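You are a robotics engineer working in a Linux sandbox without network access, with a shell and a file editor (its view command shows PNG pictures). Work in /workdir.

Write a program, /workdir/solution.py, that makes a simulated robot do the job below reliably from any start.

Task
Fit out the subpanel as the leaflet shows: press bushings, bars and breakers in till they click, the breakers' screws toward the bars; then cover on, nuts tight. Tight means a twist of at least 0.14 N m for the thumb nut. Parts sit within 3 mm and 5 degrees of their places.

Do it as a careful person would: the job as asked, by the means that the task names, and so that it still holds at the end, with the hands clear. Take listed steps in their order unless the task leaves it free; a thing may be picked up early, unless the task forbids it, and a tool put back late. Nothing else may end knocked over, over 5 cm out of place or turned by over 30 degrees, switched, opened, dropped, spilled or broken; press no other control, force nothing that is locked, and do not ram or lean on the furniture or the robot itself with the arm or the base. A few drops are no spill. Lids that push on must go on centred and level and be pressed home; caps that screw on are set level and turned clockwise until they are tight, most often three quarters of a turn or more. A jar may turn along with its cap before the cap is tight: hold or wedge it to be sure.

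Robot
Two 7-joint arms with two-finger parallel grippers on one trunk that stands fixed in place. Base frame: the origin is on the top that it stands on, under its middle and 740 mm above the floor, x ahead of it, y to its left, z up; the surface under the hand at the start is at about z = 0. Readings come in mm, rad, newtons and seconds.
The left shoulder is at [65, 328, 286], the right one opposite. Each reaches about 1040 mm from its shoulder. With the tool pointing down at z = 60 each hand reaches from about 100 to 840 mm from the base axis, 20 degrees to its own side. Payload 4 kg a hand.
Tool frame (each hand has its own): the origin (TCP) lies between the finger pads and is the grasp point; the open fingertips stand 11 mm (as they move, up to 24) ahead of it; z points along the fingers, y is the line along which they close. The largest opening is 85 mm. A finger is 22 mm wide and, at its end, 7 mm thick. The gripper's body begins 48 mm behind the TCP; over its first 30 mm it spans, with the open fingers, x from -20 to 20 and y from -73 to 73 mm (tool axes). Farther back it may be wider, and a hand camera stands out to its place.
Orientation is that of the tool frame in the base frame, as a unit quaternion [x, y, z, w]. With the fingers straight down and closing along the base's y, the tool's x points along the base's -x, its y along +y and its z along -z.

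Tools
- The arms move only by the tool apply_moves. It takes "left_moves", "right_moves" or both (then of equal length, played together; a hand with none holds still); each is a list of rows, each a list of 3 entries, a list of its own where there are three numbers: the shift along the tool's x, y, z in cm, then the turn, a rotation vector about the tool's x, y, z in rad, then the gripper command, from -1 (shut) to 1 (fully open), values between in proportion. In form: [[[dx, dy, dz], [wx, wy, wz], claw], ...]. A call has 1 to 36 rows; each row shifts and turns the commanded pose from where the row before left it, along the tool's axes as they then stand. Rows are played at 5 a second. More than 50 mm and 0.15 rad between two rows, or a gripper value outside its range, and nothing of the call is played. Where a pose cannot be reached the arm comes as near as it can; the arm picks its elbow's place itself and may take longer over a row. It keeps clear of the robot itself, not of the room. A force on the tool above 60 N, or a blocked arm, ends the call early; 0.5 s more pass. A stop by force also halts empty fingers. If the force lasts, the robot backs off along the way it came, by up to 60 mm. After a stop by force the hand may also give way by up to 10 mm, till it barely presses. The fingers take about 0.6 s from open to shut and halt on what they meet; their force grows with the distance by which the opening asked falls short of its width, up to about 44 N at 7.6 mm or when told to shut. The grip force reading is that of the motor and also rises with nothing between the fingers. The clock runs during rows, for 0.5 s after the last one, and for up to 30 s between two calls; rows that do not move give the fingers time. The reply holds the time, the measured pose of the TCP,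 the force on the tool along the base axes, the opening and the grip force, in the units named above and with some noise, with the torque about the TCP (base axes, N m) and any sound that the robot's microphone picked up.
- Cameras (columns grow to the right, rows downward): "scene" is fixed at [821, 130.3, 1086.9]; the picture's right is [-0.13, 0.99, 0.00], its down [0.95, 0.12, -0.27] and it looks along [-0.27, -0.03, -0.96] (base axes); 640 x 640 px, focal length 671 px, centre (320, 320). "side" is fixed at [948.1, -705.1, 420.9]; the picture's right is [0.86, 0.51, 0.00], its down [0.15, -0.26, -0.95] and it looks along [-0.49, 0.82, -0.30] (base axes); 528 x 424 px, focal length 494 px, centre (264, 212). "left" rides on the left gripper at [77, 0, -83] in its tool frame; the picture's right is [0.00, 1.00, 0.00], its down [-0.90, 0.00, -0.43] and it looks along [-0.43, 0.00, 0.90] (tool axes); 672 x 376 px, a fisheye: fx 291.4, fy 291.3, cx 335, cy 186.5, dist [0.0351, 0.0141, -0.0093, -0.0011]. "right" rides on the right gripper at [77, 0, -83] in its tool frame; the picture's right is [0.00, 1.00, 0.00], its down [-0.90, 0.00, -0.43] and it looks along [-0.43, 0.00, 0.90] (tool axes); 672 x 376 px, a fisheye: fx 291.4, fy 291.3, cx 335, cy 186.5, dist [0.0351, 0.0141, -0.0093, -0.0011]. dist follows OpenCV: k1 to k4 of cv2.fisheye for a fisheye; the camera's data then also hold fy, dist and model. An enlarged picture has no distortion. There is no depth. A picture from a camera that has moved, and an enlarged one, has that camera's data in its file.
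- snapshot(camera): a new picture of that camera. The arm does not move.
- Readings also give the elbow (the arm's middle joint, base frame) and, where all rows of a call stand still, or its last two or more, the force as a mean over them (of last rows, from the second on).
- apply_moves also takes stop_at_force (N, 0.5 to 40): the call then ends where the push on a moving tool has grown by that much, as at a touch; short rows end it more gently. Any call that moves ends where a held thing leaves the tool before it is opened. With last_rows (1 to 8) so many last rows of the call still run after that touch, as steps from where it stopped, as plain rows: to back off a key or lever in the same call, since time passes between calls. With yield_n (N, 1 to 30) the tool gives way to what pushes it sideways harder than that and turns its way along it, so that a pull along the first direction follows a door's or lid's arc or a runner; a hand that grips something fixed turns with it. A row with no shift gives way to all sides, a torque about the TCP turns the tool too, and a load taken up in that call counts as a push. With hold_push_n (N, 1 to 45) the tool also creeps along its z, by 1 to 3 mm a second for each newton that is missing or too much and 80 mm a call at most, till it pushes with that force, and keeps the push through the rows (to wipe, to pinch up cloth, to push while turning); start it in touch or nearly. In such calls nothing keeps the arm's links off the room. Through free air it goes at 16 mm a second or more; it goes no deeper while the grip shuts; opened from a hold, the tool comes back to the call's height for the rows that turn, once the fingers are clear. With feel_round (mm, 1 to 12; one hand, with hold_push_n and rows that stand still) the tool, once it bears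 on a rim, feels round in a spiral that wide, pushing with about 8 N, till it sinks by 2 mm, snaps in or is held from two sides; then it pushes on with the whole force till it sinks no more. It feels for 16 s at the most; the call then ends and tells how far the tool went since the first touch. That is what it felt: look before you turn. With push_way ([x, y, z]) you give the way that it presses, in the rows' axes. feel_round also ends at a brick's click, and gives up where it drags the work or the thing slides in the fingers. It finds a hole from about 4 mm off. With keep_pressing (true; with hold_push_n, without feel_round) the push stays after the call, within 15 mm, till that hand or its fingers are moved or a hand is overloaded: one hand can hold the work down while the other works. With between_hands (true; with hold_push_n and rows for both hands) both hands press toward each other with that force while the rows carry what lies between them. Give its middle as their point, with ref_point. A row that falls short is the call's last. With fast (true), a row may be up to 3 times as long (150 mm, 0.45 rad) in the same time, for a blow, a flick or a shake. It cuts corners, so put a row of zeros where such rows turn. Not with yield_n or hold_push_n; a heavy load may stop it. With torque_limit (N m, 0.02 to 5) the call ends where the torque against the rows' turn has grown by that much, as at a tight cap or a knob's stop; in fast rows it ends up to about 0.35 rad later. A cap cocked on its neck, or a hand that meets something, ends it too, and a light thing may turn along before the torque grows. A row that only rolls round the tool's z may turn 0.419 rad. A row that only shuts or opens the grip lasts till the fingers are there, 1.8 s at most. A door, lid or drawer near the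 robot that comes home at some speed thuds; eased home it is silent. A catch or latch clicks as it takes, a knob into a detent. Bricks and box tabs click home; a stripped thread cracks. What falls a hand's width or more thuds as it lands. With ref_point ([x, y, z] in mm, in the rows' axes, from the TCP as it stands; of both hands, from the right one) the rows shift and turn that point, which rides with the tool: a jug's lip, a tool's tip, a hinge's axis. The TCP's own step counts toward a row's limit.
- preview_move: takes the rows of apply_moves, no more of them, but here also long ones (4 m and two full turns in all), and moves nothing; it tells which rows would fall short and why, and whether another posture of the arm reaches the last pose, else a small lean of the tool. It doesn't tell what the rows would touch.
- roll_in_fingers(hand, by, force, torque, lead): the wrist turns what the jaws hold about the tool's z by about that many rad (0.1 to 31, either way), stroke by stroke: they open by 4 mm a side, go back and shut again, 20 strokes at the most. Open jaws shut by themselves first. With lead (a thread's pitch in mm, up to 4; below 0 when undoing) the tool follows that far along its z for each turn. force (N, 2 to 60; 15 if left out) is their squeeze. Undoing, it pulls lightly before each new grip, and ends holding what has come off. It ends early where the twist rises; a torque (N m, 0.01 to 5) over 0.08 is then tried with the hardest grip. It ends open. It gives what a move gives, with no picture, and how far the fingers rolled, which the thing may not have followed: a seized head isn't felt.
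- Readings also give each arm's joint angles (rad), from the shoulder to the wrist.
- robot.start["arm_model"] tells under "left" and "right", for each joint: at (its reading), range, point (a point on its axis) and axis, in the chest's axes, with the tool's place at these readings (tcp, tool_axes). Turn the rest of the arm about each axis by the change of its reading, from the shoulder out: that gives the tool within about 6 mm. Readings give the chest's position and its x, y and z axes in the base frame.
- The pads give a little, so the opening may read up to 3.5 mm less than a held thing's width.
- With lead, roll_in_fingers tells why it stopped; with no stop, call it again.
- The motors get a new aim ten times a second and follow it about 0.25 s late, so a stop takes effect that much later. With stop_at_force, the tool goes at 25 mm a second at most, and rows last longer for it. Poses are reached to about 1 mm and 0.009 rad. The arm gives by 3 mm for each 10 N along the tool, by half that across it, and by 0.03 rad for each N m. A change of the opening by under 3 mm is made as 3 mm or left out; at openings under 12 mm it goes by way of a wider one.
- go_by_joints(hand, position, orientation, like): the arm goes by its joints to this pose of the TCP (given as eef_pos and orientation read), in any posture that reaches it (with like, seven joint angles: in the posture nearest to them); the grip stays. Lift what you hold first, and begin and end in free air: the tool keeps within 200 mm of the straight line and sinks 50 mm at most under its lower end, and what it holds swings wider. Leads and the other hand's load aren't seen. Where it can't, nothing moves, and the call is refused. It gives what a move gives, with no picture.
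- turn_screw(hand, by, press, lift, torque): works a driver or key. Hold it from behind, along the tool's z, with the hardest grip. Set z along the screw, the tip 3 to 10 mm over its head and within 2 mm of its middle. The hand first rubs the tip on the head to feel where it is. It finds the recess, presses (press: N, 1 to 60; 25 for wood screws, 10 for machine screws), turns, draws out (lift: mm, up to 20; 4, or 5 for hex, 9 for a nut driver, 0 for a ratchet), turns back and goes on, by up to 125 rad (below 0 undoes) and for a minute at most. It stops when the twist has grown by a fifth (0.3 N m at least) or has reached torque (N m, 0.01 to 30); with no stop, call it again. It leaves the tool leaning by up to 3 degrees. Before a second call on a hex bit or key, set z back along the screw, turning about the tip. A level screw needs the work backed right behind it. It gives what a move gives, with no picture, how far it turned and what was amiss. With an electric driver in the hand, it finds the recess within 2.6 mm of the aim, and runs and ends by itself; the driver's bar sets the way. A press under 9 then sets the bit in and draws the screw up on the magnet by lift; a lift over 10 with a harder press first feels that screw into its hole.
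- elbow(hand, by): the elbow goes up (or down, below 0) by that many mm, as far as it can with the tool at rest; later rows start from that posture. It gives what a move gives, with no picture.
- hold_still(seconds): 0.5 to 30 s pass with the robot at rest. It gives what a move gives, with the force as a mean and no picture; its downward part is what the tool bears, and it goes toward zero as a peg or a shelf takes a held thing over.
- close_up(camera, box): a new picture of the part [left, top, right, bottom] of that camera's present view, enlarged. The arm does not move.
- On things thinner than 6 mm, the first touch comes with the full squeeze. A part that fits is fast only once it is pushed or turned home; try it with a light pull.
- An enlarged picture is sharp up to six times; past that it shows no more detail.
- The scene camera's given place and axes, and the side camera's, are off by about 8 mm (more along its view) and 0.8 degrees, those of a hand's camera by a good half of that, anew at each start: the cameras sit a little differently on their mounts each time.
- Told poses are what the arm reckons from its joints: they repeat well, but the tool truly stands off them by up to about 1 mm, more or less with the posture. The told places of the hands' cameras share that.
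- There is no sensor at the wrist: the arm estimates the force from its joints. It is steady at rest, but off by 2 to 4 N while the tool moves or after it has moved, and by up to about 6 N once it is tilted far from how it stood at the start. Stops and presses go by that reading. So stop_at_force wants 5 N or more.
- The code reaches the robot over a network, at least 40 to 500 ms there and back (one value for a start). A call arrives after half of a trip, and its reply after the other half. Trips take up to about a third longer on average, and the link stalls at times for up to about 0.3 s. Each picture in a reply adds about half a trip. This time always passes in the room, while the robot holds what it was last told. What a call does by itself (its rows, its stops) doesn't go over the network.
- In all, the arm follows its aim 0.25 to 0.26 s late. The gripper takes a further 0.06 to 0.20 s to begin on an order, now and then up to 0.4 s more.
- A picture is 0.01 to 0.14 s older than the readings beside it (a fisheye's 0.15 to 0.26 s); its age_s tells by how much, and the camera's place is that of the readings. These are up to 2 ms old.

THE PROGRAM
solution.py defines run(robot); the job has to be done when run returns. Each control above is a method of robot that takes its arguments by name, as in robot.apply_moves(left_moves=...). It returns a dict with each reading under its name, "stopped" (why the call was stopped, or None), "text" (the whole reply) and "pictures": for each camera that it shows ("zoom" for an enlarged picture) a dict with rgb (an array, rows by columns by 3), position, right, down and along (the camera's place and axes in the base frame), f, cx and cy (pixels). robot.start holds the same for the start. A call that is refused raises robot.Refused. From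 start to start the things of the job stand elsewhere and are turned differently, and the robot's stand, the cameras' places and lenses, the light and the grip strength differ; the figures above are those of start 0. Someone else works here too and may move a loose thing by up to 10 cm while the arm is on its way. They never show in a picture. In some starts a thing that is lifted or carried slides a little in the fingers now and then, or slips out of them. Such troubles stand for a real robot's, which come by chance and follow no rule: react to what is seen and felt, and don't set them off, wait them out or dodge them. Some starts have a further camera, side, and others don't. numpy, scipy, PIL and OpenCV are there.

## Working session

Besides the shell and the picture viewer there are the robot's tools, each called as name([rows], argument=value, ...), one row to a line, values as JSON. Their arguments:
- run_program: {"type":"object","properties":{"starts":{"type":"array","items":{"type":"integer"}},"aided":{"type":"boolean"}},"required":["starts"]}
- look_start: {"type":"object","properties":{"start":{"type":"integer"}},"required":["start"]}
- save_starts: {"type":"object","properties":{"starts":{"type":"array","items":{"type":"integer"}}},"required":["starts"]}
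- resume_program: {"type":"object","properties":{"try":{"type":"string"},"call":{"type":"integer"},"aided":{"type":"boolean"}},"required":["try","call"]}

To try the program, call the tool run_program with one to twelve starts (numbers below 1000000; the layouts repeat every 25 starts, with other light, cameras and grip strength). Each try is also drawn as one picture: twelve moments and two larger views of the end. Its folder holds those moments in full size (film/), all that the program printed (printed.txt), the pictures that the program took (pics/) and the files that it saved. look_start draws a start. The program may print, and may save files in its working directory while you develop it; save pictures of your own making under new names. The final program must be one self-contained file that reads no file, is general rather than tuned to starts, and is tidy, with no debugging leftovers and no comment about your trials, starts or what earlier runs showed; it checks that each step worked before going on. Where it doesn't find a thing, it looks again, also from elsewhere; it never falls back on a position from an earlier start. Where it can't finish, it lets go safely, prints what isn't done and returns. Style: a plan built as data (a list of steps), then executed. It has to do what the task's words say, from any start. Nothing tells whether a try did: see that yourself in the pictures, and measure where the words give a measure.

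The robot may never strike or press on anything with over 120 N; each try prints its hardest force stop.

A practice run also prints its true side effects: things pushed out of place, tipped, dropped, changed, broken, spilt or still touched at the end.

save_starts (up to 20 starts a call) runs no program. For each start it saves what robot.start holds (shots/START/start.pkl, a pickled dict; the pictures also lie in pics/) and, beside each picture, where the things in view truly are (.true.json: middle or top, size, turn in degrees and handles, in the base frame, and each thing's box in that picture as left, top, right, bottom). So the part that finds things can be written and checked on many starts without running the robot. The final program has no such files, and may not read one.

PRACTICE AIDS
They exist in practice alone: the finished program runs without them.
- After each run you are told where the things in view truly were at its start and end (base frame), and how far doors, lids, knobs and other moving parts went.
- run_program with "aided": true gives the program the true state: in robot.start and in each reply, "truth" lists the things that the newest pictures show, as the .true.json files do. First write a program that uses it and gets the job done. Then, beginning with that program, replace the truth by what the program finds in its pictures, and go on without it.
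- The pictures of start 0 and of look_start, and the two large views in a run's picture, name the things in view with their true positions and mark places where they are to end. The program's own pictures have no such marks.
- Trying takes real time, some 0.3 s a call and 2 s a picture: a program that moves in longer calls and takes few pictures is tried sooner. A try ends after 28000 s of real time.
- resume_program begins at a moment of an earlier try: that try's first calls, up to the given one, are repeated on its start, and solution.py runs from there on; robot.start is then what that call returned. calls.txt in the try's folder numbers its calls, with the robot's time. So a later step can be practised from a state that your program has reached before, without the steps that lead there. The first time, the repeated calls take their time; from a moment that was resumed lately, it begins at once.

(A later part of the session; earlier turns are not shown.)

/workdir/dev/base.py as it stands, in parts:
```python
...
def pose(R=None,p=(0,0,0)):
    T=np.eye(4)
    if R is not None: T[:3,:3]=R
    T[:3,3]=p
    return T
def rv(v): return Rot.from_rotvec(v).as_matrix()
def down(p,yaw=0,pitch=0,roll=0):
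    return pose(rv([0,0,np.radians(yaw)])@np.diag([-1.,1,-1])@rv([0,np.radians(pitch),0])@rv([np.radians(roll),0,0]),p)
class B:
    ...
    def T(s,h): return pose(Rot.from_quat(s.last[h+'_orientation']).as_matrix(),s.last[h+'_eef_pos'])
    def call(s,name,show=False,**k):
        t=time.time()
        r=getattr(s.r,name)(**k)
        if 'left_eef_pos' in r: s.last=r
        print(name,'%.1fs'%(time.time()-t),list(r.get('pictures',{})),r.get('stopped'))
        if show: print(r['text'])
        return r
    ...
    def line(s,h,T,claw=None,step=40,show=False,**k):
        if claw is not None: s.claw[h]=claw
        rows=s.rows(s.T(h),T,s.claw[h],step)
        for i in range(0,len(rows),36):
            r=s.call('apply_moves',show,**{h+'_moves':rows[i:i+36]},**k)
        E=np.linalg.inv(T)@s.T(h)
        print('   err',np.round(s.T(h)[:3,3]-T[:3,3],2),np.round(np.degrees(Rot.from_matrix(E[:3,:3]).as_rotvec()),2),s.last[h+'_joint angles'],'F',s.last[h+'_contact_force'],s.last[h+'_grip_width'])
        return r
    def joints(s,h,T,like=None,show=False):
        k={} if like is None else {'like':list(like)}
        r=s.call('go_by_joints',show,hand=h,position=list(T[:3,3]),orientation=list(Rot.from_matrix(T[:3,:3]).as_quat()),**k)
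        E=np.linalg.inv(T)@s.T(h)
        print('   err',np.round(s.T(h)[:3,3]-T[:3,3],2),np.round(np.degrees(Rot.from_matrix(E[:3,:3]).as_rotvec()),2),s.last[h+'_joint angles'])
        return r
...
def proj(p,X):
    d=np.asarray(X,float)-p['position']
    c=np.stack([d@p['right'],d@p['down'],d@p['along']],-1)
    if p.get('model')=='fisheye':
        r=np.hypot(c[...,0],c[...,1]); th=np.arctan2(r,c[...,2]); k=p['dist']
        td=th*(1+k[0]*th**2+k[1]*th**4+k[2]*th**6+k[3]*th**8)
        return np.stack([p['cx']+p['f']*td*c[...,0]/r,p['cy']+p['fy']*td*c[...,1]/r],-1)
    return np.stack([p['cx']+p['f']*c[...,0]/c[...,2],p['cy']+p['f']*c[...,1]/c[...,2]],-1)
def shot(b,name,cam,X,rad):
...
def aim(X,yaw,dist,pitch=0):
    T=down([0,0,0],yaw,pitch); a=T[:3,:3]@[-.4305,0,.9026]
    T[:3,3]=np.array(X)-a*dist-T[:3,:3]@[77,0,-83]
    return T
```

View /workdir/dev/a.png

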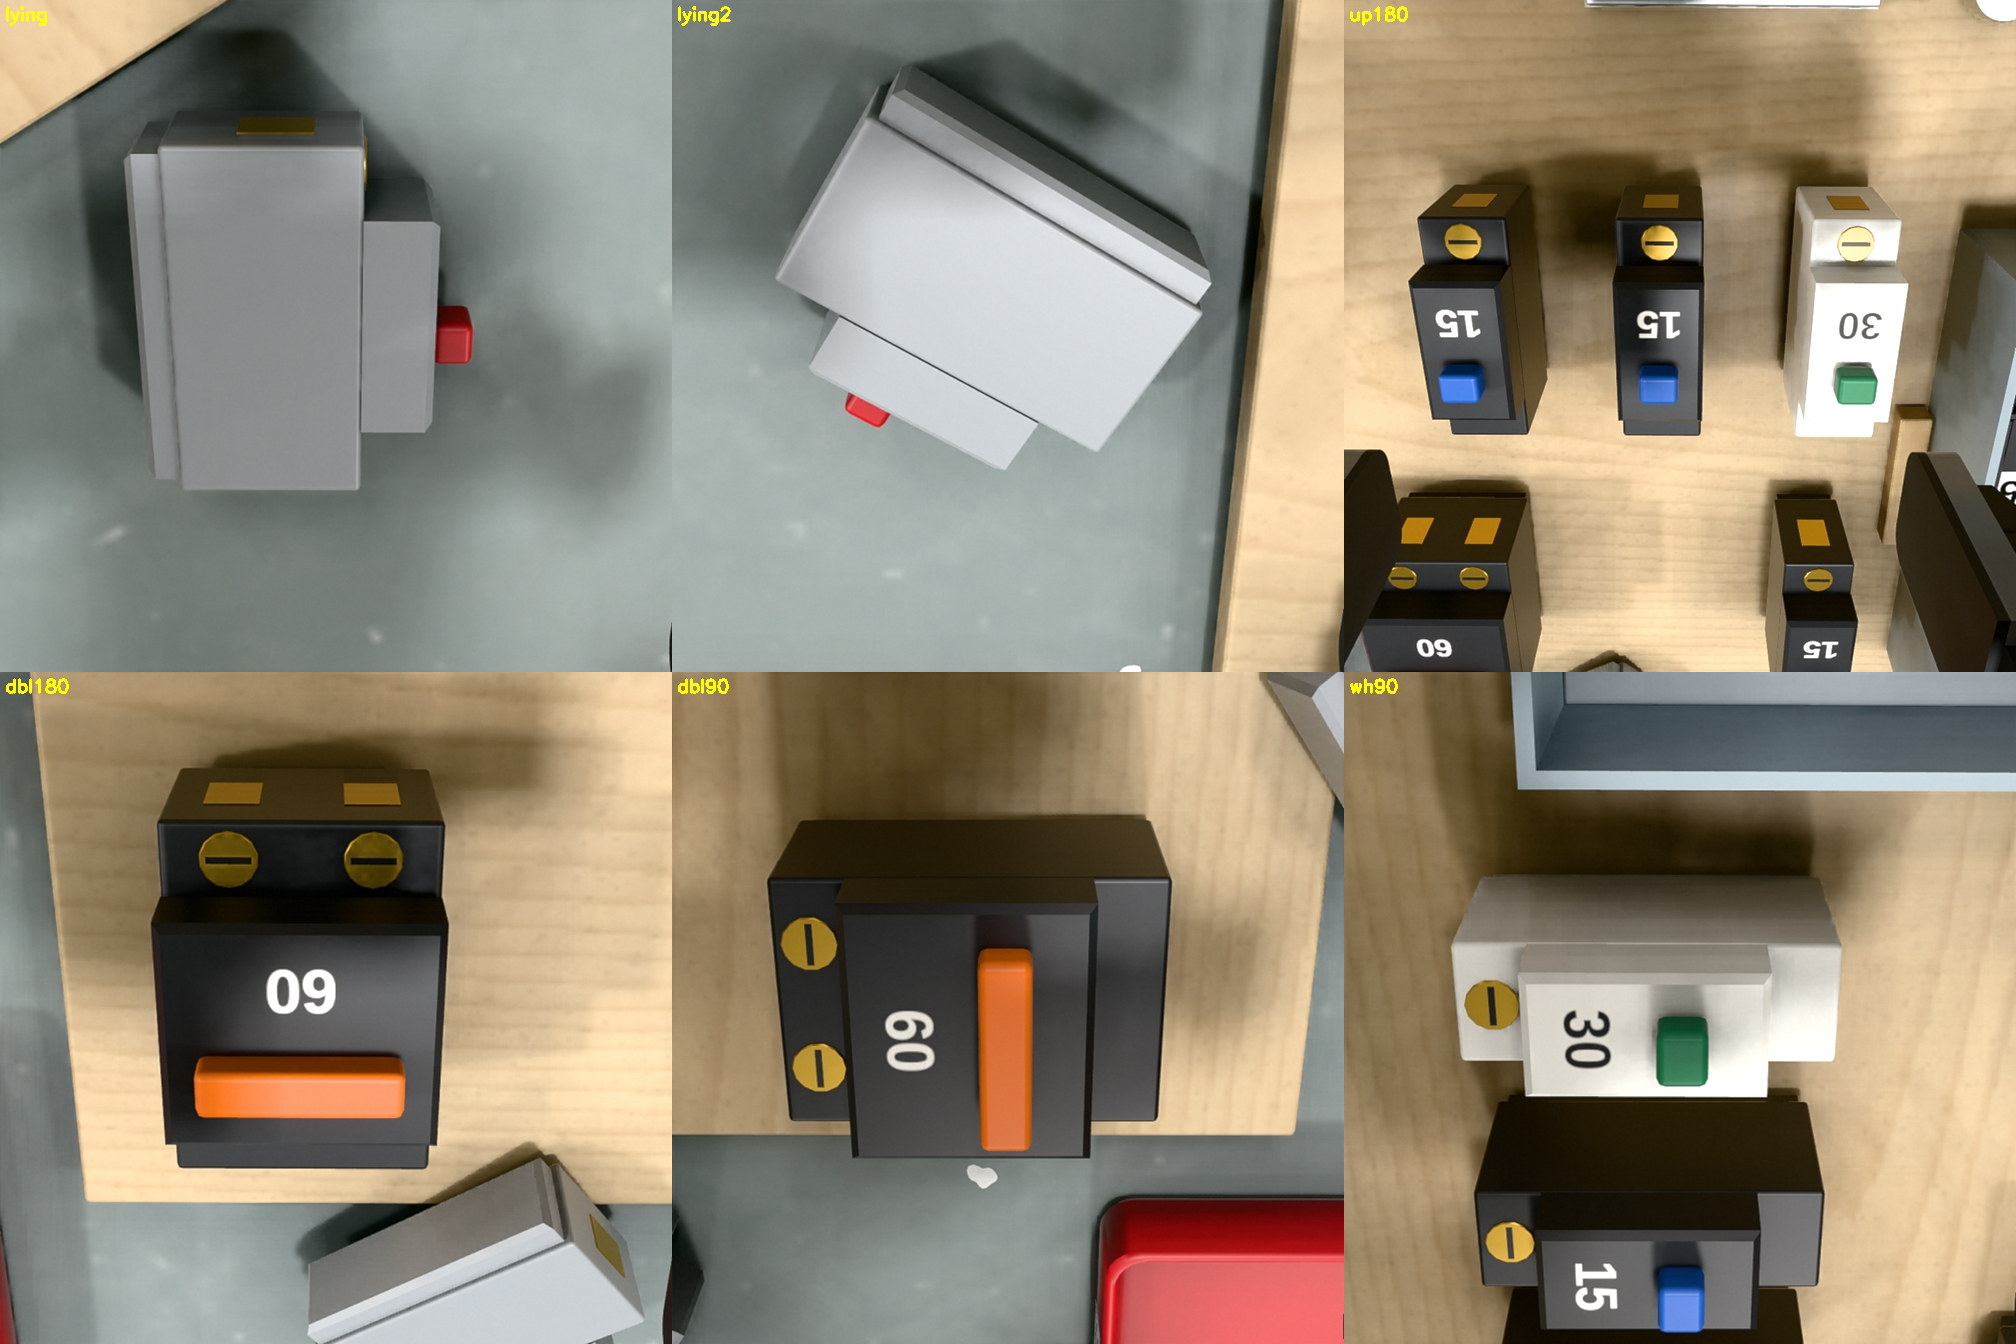

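View /workdir/dev/b.png

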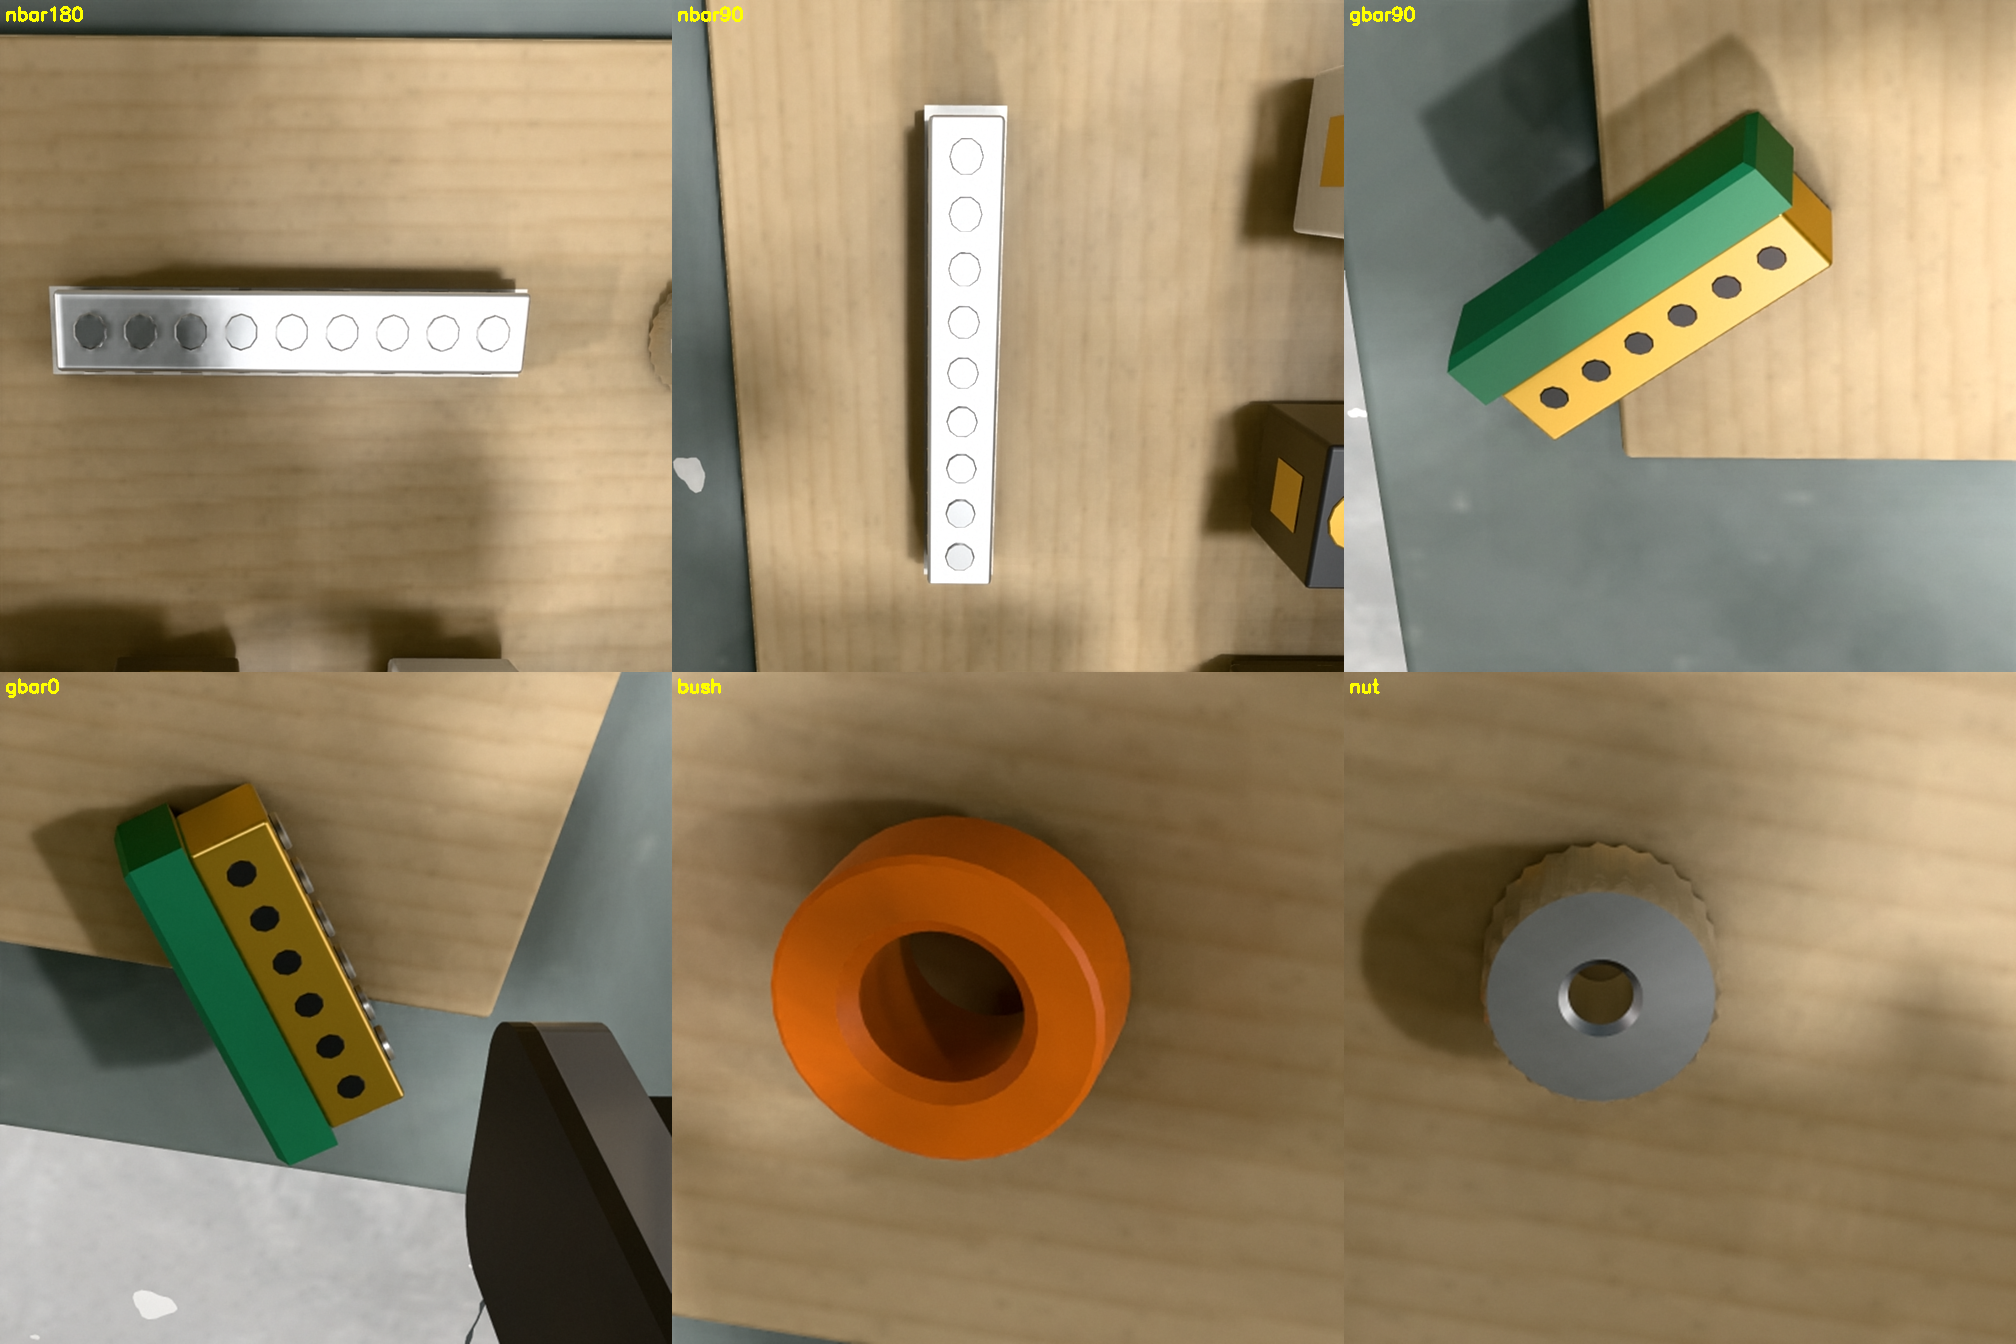

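View /workdir/dev/c.png

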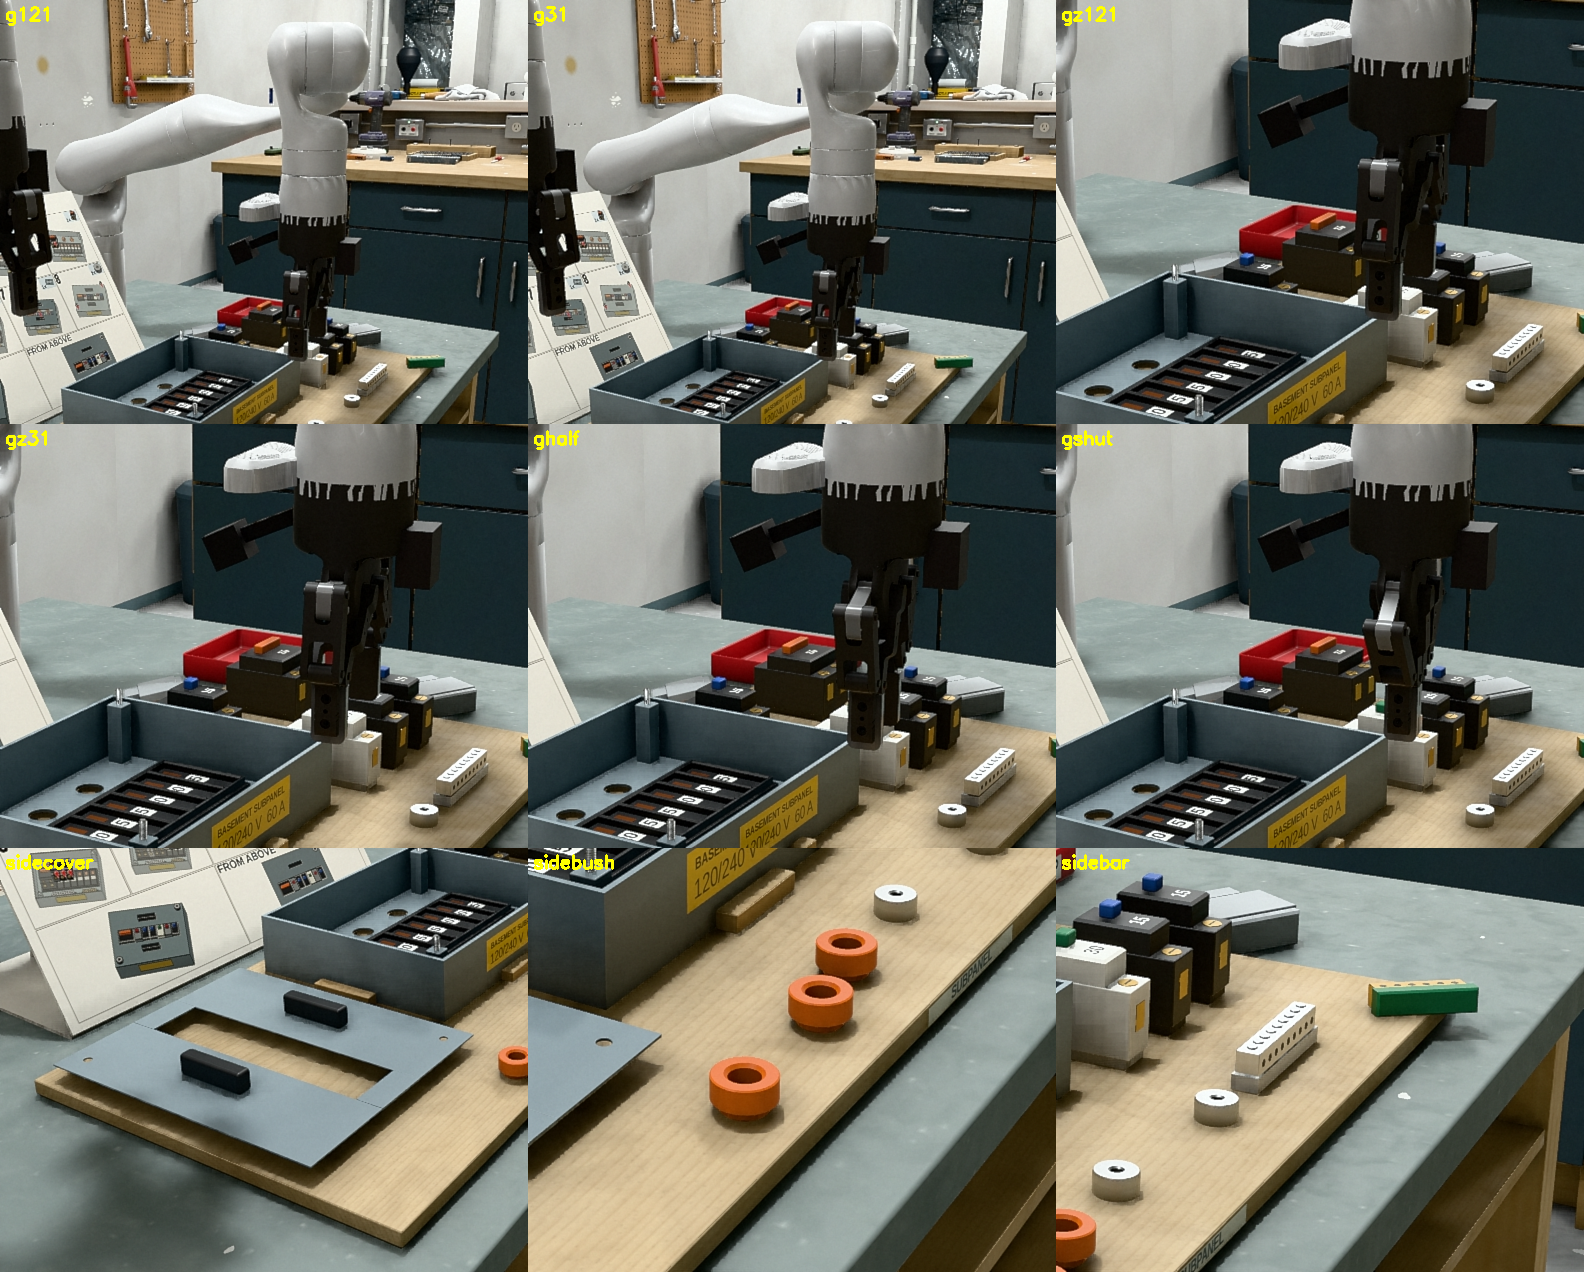

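```bash
cd /workdir; cat > dev/cal0.py <<'E'
import json,pickle,numpy as np,cv2
from PIL import Image
from scipy.optimize import least_squares
from base import *
P='../runs/004_start0/pics/'
views=[]
for n in ('004','007','010','012'):
    p={k:np.array(v) for k,v in json.load(open(P+n+'_zoom.json')).items()}; p['rgb']=np.array(Image.open(P+n+'_zoom.png').convert('RGB')); views.append(p)
D=pickle.load(open('d5.pkl','rb'))
sc=[d for d in D if d['name']=='scenebox'][0]['pic']
Tb=pose(rv([0,0,np.pi/2]),[435,50,0])
def corr(p,x):
    R=np.stack([p['right'],p['down'],p['along']],1); q=dict(p)
    q['position']=p['position']+R@x[:3]; R=R@rv(x[3:6]/1000); q['right'],q['down'],q['along']=R.T
    return q
def back(p,uv,z):
    d=p['along']+p['right']*(uv[0]-p['cx'])/p['f']+p['down']*(uv[1]-p['cy'])/p['f']
    return p['position']+d*(z-p['position'][2])/d[2]
obs=[]
for vi,p in enumerate(views+[sc]):
    im=p['rgb'].astype(int); m=((im[...,0]-im[...,2]>45)&(im[...,0]-im[...,1]>35)).astype(np.uint8)
    n,l,st,c=cv2.connectedComponentsWithStats(m)
    for k in range(1,n):
        if st[k,4]<200: continue
        X=np.linalg.inv(Tb)@np.append(back(p,c[k],22),1)
        if abs(X[1]-25)<20 and abs(X[0])<110:
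            obs.append((vi,X[0],c[k]+.5)); print(vi,np.round(X[:2],1),st[k,4])
E
cd dev; python3 cal0.py
```

```text
0 [-94.3  25.7] 962
0 [-69.1  25.3] 967
0 [-43.8  25.2] 964
0 [-18.6  25.3] 946
0 [ 6.6 24.7] 919
0 [31.8 24.8] 940
0 [57.  24.6] 933
0 [82.3 24.5] 985
1 [40.6 29.3] 1034
1 [15.6 29.5] 942
1 [-9.9 29.5] 845
1 [-34.8  29.8] 782
1 [-59.9  29.9] 694
1 [-84.8  30.1] 608
2 [-39.1  16.9] 1104
2 [-13.8  16. ] 778
2 [11.3 16.5] 800
2 [36.4 16.6] 752
2 [61.6 16.4] 672
2 [86.8 16.3] 605
3 [95.1 20.6] 754
3 [70.1 20.9] 741
3 [45.  21.1] 651
3 [19.7 20.9] 629
3 [-5.5 21.1] 664
3 [-30.6  21.6] 691
3 [-55.7  21.8] 724
3 [-80.9  21.9] 764
4 [-103.2   21. ] 728
4 [-77.9  21.1] 728
4 [-52.6  21.1] 724
4 [-27.3  21.1] 726
4 [-2.  21.1] 717
4 [23.2 21.1] 722
4 [48.5 21.1] 724
4 [73.7 21.2] 724
```

```bash
cd /workdir/dev; cat >> cal0.py <<'E'
off=[-6,3.5,-1.5,7,-15]
ob=[(vi,int(round((x-off[vi]+88.2)/25.2)),c) for vi,x,c in obs]
def res(x):
    r=[]
    for vi,k,c in ob:
        p=corr(views[vi],x[:6]) if vi<4 else corr(sc,x[6:12])
        X=Tb@[(k-3.5)*x[12]+x[15],x[13],x[14],1]
        r+=list(proj(p,X[:3])-c)
    return np.r_[r,x[:3]/4*.3,x[3:6]/8*.3,x[6:9]/8*.3,x[9:12]/14*.3]
s=least_squares(res,np.r_[np.zeros(12),25.2,23,22,0],loss='soft_l1')
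print(np.round(s.x,2),np.round(res(s.x),1))
V=[corr(p,s.x[:6]) for p in views]+[corr(sc,s.x[6:12])]
pickle.dump((V,s.x),open('v0.pkl','wb'))
E
python3 cal0.py | tail -12
cat > rect.py <<'E'
import pickle,sys,numpy as np,cv2
from PIL import Image
from base import *
def rect(p,T,xr,yr,z,s=5,grid=10):
    xs=np.arange(xr[0],xr[1],1/s); ys=np.arange(yr[1],yr[0],-1/s)
    X=np.stack(np.broadcast_arrays(xs[None],ys[:,None],z),-1)@T[:3,:3].T+T[:3,3]
    uv=(proj(p,X)-.5).astype(np.float32)
    im=cv2.remap(p['rgb'],uv[...,0],uv[...,1],cv2.INTER_CUBIC)
    im=(255*(im/255.)**.6).astype(np.uint8)
    for x in range(int(np.ceil(xr[0]/grid)*grid),int(xr[1]),grid):
        for y in range(int(np.ceil(yr[0]/grid)*grid),int(yr[1]),grid):
            cv2.circle(im,(int(round((x-xr[0])*s)),int(round((yr[1]-y)*s))),1,(255,0,0),-1)
        cv2.putText(im,str(x),(int((x-xr[0])*s)-8,10),0,.33,(255,255,0),1)
    for y in range(int(np.ceil(yr[0]/grid)*grid),int(yr[1]),grid): cv2.putText(im,str(y),(0,int((yr[1]-y)*s)+3),0,.33,(255,255,0),1)
    return im
if __name__=='__main__':
    V,x=pickle.load(open('v0.pkl','rb'))
    Tb=pose(rv([0,0,np.pi/2]),[435,50,0])
    Image.fromarray(np.vstack([rect(V[0],Tb,(-135,135),(-105,70),22),rect(V[3],Tb,(-135,135),(-60,105),18)])).save('a.png')
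E
python3 rect.py
```

```text
4 [-27.3  21.1] 726
4 [-2.  21.1] 717
4 [23.2 21.1] 722
4 [48.5 21.1] 724
4 [73.7 21.2] 724
[ 6.85  1.85 -4.02 -8.07 -0.18 -6.56  1.77 -1.39  6.97  1.92 11.19  1.62
 24.94 22.9  29.53  0.54] [ 0.6  0.4  0.4 -0.2  0.2 -0.1  0.1  0.5  0.2 -0.5  0.2  0.   0.2 -0.1
  0.1  0.1 -0.3  0.1 -0.1  0.6 -0.4 -0.   0.   0.3 -0.1  0.3 -0.   0.6
  0.  -0.3  1.7 -0.4  0.2 -0.2 -0.3 -0.1 -0.4 -0.2 -0.5 -0.5 -0.4  0.
 -0.1 -0.2  0.  -0.2 -0.3  0.4 -0.5  0.4 -0.2 -0.2 -0.1 -0.4  0.1 -0.2
  0.1 -0.  -0.   0.1 -0.1  0.   0.  -0.  -0.  -0.   0.   0.   0.  -0.
  0.   0.   0.5  0.1 -0.3 -0.3 -0.  -0.2  0.1 -0.1  0.3  0.   0.2  0. ]
```

View /workdir/dev/a.png

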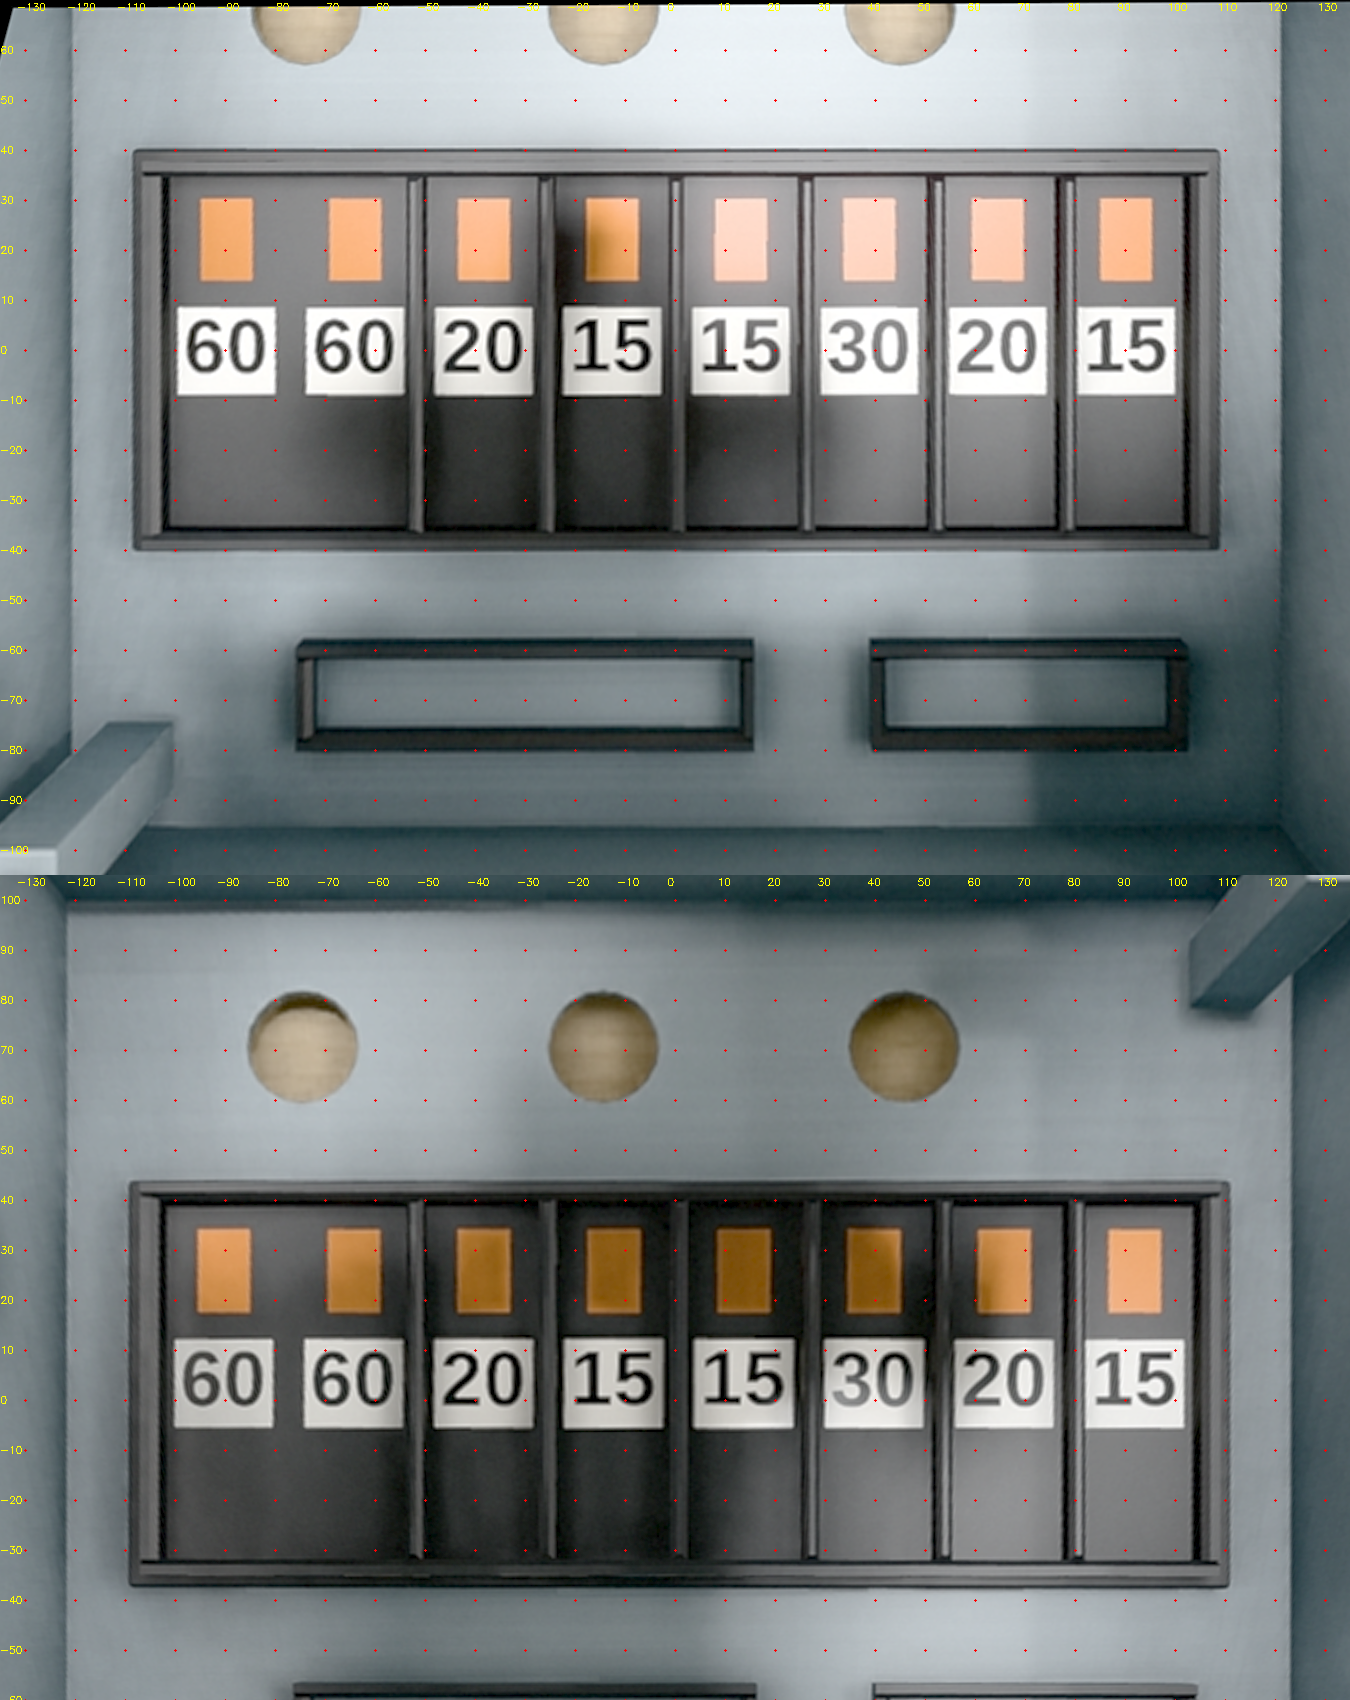

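```bash
cd /workdir/dev; cat > kin0.py <<'E'
import pickle,numpy as np
from base import *
S=pickle.load(open('../shots/0/start.pkl','rb'))
def fk(h,q,S=S):
    m=S['arm_model'][h]; T=np.eye(4); P=[];A=[]
    for i in range(7):
        a=np.array(m['axis'][i]); a/=np.linalg.norm(a); p=np.array(m['point'][i])
        P.append(T[:3,:3]@p+T[:3,3]+S['chest position']); A.append(T[:3,:3]@a)
        R=rv(a*(q[i]-m['at'][i])); T=T@pose(R,p-R@p)
    T=T@pose(np.array(m['tool_axes']).T,m['tcp']); T[:3,3]+=S['chest position']
    return T,np.array(P),np.array(A)
def dls(h,q,T,n=60,w=1):
    q=np.array(q,float); T0=fk(h,q)[0]; wv=Rot.from_matrix(T[:3,:3]@T0[:3,:3].T).as_rotvec()
    for k in range(1,n+1):
        G=pose(rv(wv*k/n)@T0[:3,:3],T0[:3,3]+(T[:3,3]-T0[:3,3])*k/n)
        for _ in range(3):
            C,P,A=fk(h,q); J=np.vstack([np.cross(A,C[:3,3]-P).T/1000,A.T])
            e=np.r_[(G[:3,3]-C[:3,3])/1000,Rot.from_matrix(G[:3,:3]@C[:3,:3].T).as_rotvec()]
            q+=J.T@np.linalg.solve(J@J.T+1e-6*np.eye(6),e)
    return q
if __name__=='__main__':
    np.set_printoptions(precision=3,suppress=True,linewidth=150)
    import re
    for f in ('../runs/004_start0/printed.txt','../runs/005_start0/printed.txt'):
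        qs=[eval(re.findall(r'\[[^\]]*,[^\]]*\]',l)[0]) for l in open(f) if ' err ' in l]
        for i,q in enumerate(qs):
            h='right' if i<(1 if '004' in f else 3) else 'left'
            T,P,A=fk(h,q); print(h,q,T[:3,3].round(1),'elbow',P[3].round(0))
            if i>0 and not(i==3 and '005' in f):
                print('      dls',dls(h,qs[i-1] if not(i==1 and '004' in f) else S['left_joint angles'],T))
    for h in('left','right'):
        T,P,A=fk(h,np.zeros(7)); print(T,P,A)
E
python3 kin0.py
```

```text
right [-1.196, 0.271, -1.25, 1.635, 0.257, 1.424, 3.06] [ 399.7 -400.5  339.1] elbow [  90. -433.  693.]
left [3.061, -0.834, 1.918, 1.522, 0.794, 1.349, 1.925] [470.2  50.2 199.3] elbow [368. 341. 573.]
      dls [ 3.098 -0.766  2.047  1.521  0.696  1.285  2.003]
left [1.192, 0.625, 0.787, 1.504, -0.457, 1.201, -1.902] [434.9  -0.7 199.8] elbow [159. 100. 624.]
      dls [ 3.155 -1.026  1.627  1.512  1.028  1.554  3.211]
left [0.007, 0.557, -0.829, 1.672, 0.449, 1.115, 0.611] [434.9  99.9 199.9] elbow [278. 336. 646.]
      dls [ 1.373  0.897  1.573  1.723 -0.901  1.479 -4.391]
left [0.836, 0.417, 0.211, 1.698, -0.098, 1.037, -0.597] [399.7  49.9 200.1] elbow [179. 206. 670.]
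      dls [ 0.39   0.457 -0.429  1.68   0.214  1.051 -0.891]
right [-0.227, 0.253, -0.726, 1.854, 0.185, 1.107, 2.574] [ 389.3 -202.9  244.3] elbow [ 157. -360.  694.]
right [-0.485, 1.299, -2.133, 1.744, 1.166, 2.049, 3.06] [ 444.9 -257.7  244.1] elbow [ 410. -532.  404.]
      dls [-0.529  0.433 -1.004  1.743  0.395  1.181  3.91 ]
right [-0.489, 1.293, -2.135, 1.745, 1.161, 2.049, 3.058] [ 443.8 -259.   246.4] elbow [ 409. -533.  406.]
      dls [-0.488  1.294 -2.137  1.745  1.162  2.051  3.057]
left [2.068, -1.105, 1.607, 1.796, 1.121, 1.438, 1.431] [488.8 452.3 135.4] elbow [248. 652. 481.]
left [2.166, -0.85, 2.014, 1.698, 0.84, 1.154, -0.394] [514.  466.6 136.1] elbow [247. 580. 568.]
      dls [ 2.17  -0.843  2.025  1.698  0.831  1.147 -0.387]
left [2.583, -0.794, 2.025, 1.642, 0.756, 1.204, -0.735] [533.  273.7 165.8] elbow [319. 474. 585.]
      dls [ 2.584 -0.793  2.027  1.642  0.755  1.203 -0.734]
left [2.124, -0.604, 1.845, 2.058, 0.691, 1.023, -0.634] [408.3 356.6 165.9] elbow [194. 522. 636.]
      dls [ 2.122 -0.609  1.839  2.058  0.696  1.027 -0.64 ]
left [2.11, -0.906, 1.468, 2.122, 0.944, 1.307, 0.534] [389.3 337.7 166.1] elbow [238. 605. 550.]
      dls [ 2.111 -0.91   1.465  2.122  0.946  1.311  0.531]
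left [2.672, -0.983, 1.733, 1.655, 0.983, 1.396, 0.489] [514.9 201.  163.5] elbow [375. 475. 524.]
      dls [ 2.671 -0.988  1.727  1.655  0.988  1.401  0.485]
left [2.595, -1.124, 1.792, 1.356, 1.091, 1.466, 0.836] [621.1 302.9 137.7] elbow [389. 515. 473.]
      dls [ 2.595 -1.122  1.796  1.356  1.088  1.463  0.837]
left [2.52, -1.23, 1.595, 1.44, 1.232, 1.585, 2.147] [602.6 318.  135.8] elbow [388. 550. 433.]
      dls [ 2.52  -1.23   1.595  1.44   1.232  1.585  2.147]
left [3.06, -1.26, 1.632, 1.197, 1.253, 1.628, 1.85] [592.7  66.9 135.4] elbow [458. 350. 421.]
      dls [ 3.061 -1.236  1.677  1.197  1.215  1.598  1.862]
left [3.06, -1.246, 1.658, 1.192, 1.232, 1.611, 1.852] [594.5  67.7 135.8] elbow [456. 350. 426.]
      dls [ 3.06  -1.259  1.633  1.192  1.253  1.628  1.846]
left [3.063, -1.246, 1.66, 1.185, 1.232, 1.614, 1.847] [595.5  67.9 136. ] elbow [456. 349. 426.]
      dls [ 3.063 -1.246  1.66   1.185  1.232  1.614  1.847]
left [3.063, -1.246, 1.66, 1.185, 1.23, 1.613, 1.838] [595.1  67.3 136. ] elbow [456. 349. 426.]
      dls [ 3.063 -1.246  1.66   1.185  1.23   1.613  1.838]
[[  -1.       0.       0.      59.938]
 [  -0.      -1.       0.     328.525]
 [   0.       0.       1.    1330.48 ]
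 [   0.       0.       0.       1.   ]] [[  60.     329.9    157.6  ]
 [  59.972  335.271  285.9  ]
 [  59.976  341.664  496.341]
 [  59.968  335.252  706.642]
 [  59.935  328.867  915.088]
 [  59.909  328.701 1020.98 ]
 [  59.875  328.537 1188.48 ]] [[ 0.  0. -1.]
 [-0.  1.  0.]
 [ 0.  0.  1.]
 [-0.  1. -0.]
 [ 0.  0.  1.]
 [-0.  1. -0.]
 [ 0.  0.  1.]]
[[  -1.       0.       0.      59.981]
 [  -0.      -1.       0.    -328.662]
 [   0.       0.       1.    1330.594]
 [   0.       0.       0.       1.   ]] [[  60.    -330.1    157.6  ]
 [  60.031 -335.449  285.9  ]
 [  60.037 -341.834  496.273]
 [  59.995 -335.442  706.723]
 [  60.035 -329.084  915.118]
 [  60.078 -328.879 1021.094]
 [  60.034 -328.712 1188.494]] [[ 0.  0.  1.]
 [ 0.  1.  0.]
 [-0. -0. -1.]
 [ 0.  1. -0.]
 [-0. -0. -1.]
 [-0.  1. -0.]
 [-0. -0. -1.]]
```

```bash
cd /workdir; cat >> dev/base.py <<'E'
class Kin:
    def __init__(s,start,h):
        m=start['arm_model'][h]; c=np.array(start['chest position'])
        s.at=np.array(m['at']); s.lim=np.array(m['range']); s.ax=np.array(m['axis']); s.ax/=np.linalg.norm(s.ax,axis=1)[:,None]; s.pt=np.array(m['point'])+c
        s.A=np.zeros((7,4,4))
        for i in range(7):
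            K=np.cross(np.eye(3),s.ax[i]); s.A[i,:3,:3]=K; s.A[i,:3,3]=-K@s.pt[i]
        s.B=s.A@s.A; s.T0=pose(np.array(m['tool_axes']).T,np.array(m['tcp'])+c)
    def fk(s,q):
        d=(np.asarray(q)-s.at)[:,None,None]; E=np.eye(4)+np.sin(d)*s.A+(1-np.cos(d))*s.B
        for i in range(1,7): E[i]=E[i-1]@E[i]
        return E[6]@s.T0,(E[:,:3,:3]@s.pt[...,None])[...,0]+E[:,:3,3],(E[:,:3,:3]@s.ax[...,None])[...,0]
    def ik(s,G,q,rest=None):
        q=np.array(q,float)
        for k in range(80):
            C,P,A=s.fk(q); J=np.vstack([np.cross(A,C[:3,3]-P).T/1000,A.T])
            e=np.r_[(G[:3,3]-C[:3,3])/1000,Rot.from_matrix(G[:3,:3]@C[:3,:3].T).as_rotvec()]
            Ji=J.T@np.linalg.inv(J@J.T+1e-5*np.eye(6)); d=Ji@e
            if k<60: d+=(np.eye(7)-Ji@J)@(np.array([0,0,-q[2],0,0,0,0])*.5)
            q+=d*min(1,.4/np.abs(d).max())
        return (q+np.pi)%(2*np.pi)-np.pi
def goj(b,h,T):
    k=Kin(b.r.start,h); q=k.ik(T,[0,.5,0,1.6,0,1,0]); print('want',q.round(3))
    try: b.joints(h,T,like=q)
    except b.r.Refused as e: print('REFUSED',e)
E
cat dev/base.py > solution.py; cat >> solution.py <<'E'
def run(robot):
    b=B(robot)
    goj(b,'right',down([300,-560,330],-90))
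    goj(b,'left',down([600,-120,350],121))
    shot(b,'gy','side',[600,-120,480],200)
    shot(b,'gy85','side',[600,-120,395],85)
    for c in (.1,-.4,-.75):
        b.call('apply_moves',left_moves=[[[0,0,0],[0,0,0],c]]); b.claw['left']=c
        shot(b,'gy%d'%b.last['left_grip_width'],'side',[600,-120,395],85); print(b.last['left_grip_width'],b.last['time_s'])
    b.line('left',down([600,-120,350],211),claw=1)
    shot(b,'gx','side',[600,-120,480],200)
    shot(b,'gxz','side',[600,-120,410],110)
    for i,(yaw,pitch,X) in enumerate([(180,0,[435,50,30]),(180,-30,[435,50,30]),(135,25,[435,50,30]),(90,0,[435,50,30]),(90,-40,[435,50,30]),(45,10,[435,50,30]),(250,0,[435,50,30])]):
        goj(b,'left',aim(X,yaw,300,pitch))
        shot(b,'box%d'%i,'left',X,150)
        if i in(0,1,3,4):
            shot(b,'boxa%d'%i,'left',[480,-20,30],65)
            shot(b,'boxb%d'%i,'left',[380,120,30],65)
    b.call('elbow',True,hand='left',by=-60); print(b.last['left_joint angles'])
    c=np.array([480,0,300.])
    TL=pose(rv([np.radians(-45),0,0])@down([0,0,0],90)[:3,:3],c); print(TL.round(2))
    TR=pose(rv([np.radians(45),0,0])@down([0,0,0],90)[:3,:3],c); TR[:3,3]-=TR[:3,2]*(50+60); print(TR.round(2))
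    b.claw['left']=.7
    goj(b,'left',TL); goj(b,'right',TR)
    b.call('preview_move',True,right_moves=[[[0,0,1],[0,0,0],1]]*12)
    TR[:3,3]+=TR[:3,2]*60
    b.line('right',TR,claw=.3,step=20,show=True)
    shot(b,'hand','side',c,200)
    shot(b,'hand2','scene',c,200)
    b.call('snapshot',camera='right')
    print('.'*3000)
E
```

```text
(no output)
```

run_program(starts=[0])

```text
start 0: the program ran to its end; ended at 79 s after 43 calls; force stops 0; side effects: none; picture: runs/006_start0/film.png
truly, at the start (base frame, mm): subpanel cover middle [455.0, -202.0, 36.0], turned 180.0 degrees; cable bushing middle [627.0, -117.0, 22.0], turned 78.0 degrees; cable bushing middle [610.0, 10.0, 22.0], turned 90.0 degrees; cable bushing middle [621.0, -38.0, 22.0], turned 8.0 degrees; neutral terminal bar middle [610.0, 255.0, 25.0], turned 90.0 degrees; ground terminal bar middle [648.0, 372.0, 21.0], turned -142.0 degrees; double breaker middle [390.0, 355.0, 47.0], turned 90.0 degrees; grey single breaker middle [287.0, 309.0, 20.0], turned 180.0 degrees; black single breaker middle [515.0, 330.0, 47.0], turned 90.0 degrees; black single breaker middle [390.0, 220.0, 47.0], turned 90.0 degrees; white single breaker middle [515.0, 220.0, 47.0], turned 90.0 degrees; grey single breaker middle [497.0, 467.0, 12.0], turned -31.0 degrees; black single breaker middle [515.0, 275.0, 47.0], turned 90.0 degrees; thumb nut middle [603.0, 79.0, 20.0], turned -168.0 degrees; thumb nut middle [610.0, 177.0, 20.0], turned 90.0 degrees; leaflet middle [181.0, -25.0, 133.0], turned 88.0 degrees
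truly, at the end (base frame, mm): subpanel cover middle [455.0, -202.0, 36.0], turned 180.0 degrees; cable bushing middle [627.0, -117.0, 22.0], turned 78.0 degrees; cable bushing middle [610.0, 10.0, 22.0], turned 90.0 degrees; cable bushing middle [621.0, -38.0, 22.0], turned 8.0 degrees; neutral terminal bar middle [610.0, 255.0, 25.0], turned 90.0 degrees; ground terminal bar middle [648.0, 372.0, 21.0], turned -142.0 degrees; double breaker middle [390.0, 355.0, 47.0], turned 90.0 degrees; grey single breaker middle [287.0, 309.0, 20.0], turned 180.0 degrees; black single breaker middle [515.0, 330.0, 47.0], turned 90.0 degrees; black single breaker middle [390.0, 220.0, 47.0], turned 90.0 degrees; white single breaker middle [515.0, 220.0, 47.0], turned 90.0 degrees; grey single breaker middle [497.0, 467.0, 12.0], turned -31.0 degrees; black single breaker middle [515.0, 275.0, 47.0], turned 90.0 degrees; thumb nut middle [603.0, 79.0, 20.0], turned -168.0 degrees; thumb nut middle [610.0, 177.0, 20.0], turned 90.0 degrees; subpanel box middle [435.0, 50.0, 49.0], turned 90.0 degrees
..........................................................................................................................................................................................................................................................................................................................................................................................................................................................................................................................................................................................................................................................................................................................................................................................................................................................................................................................................................................................................................................................................................................................................................................................................................................................................................................................................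.........................................................................................................................................................................................................................................................................................................................................................................................................................................................................................................................................................................................................................................................................................................................................................................................................................................................................................................................................................................................................................................................................................................................................................................................................................................................
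```

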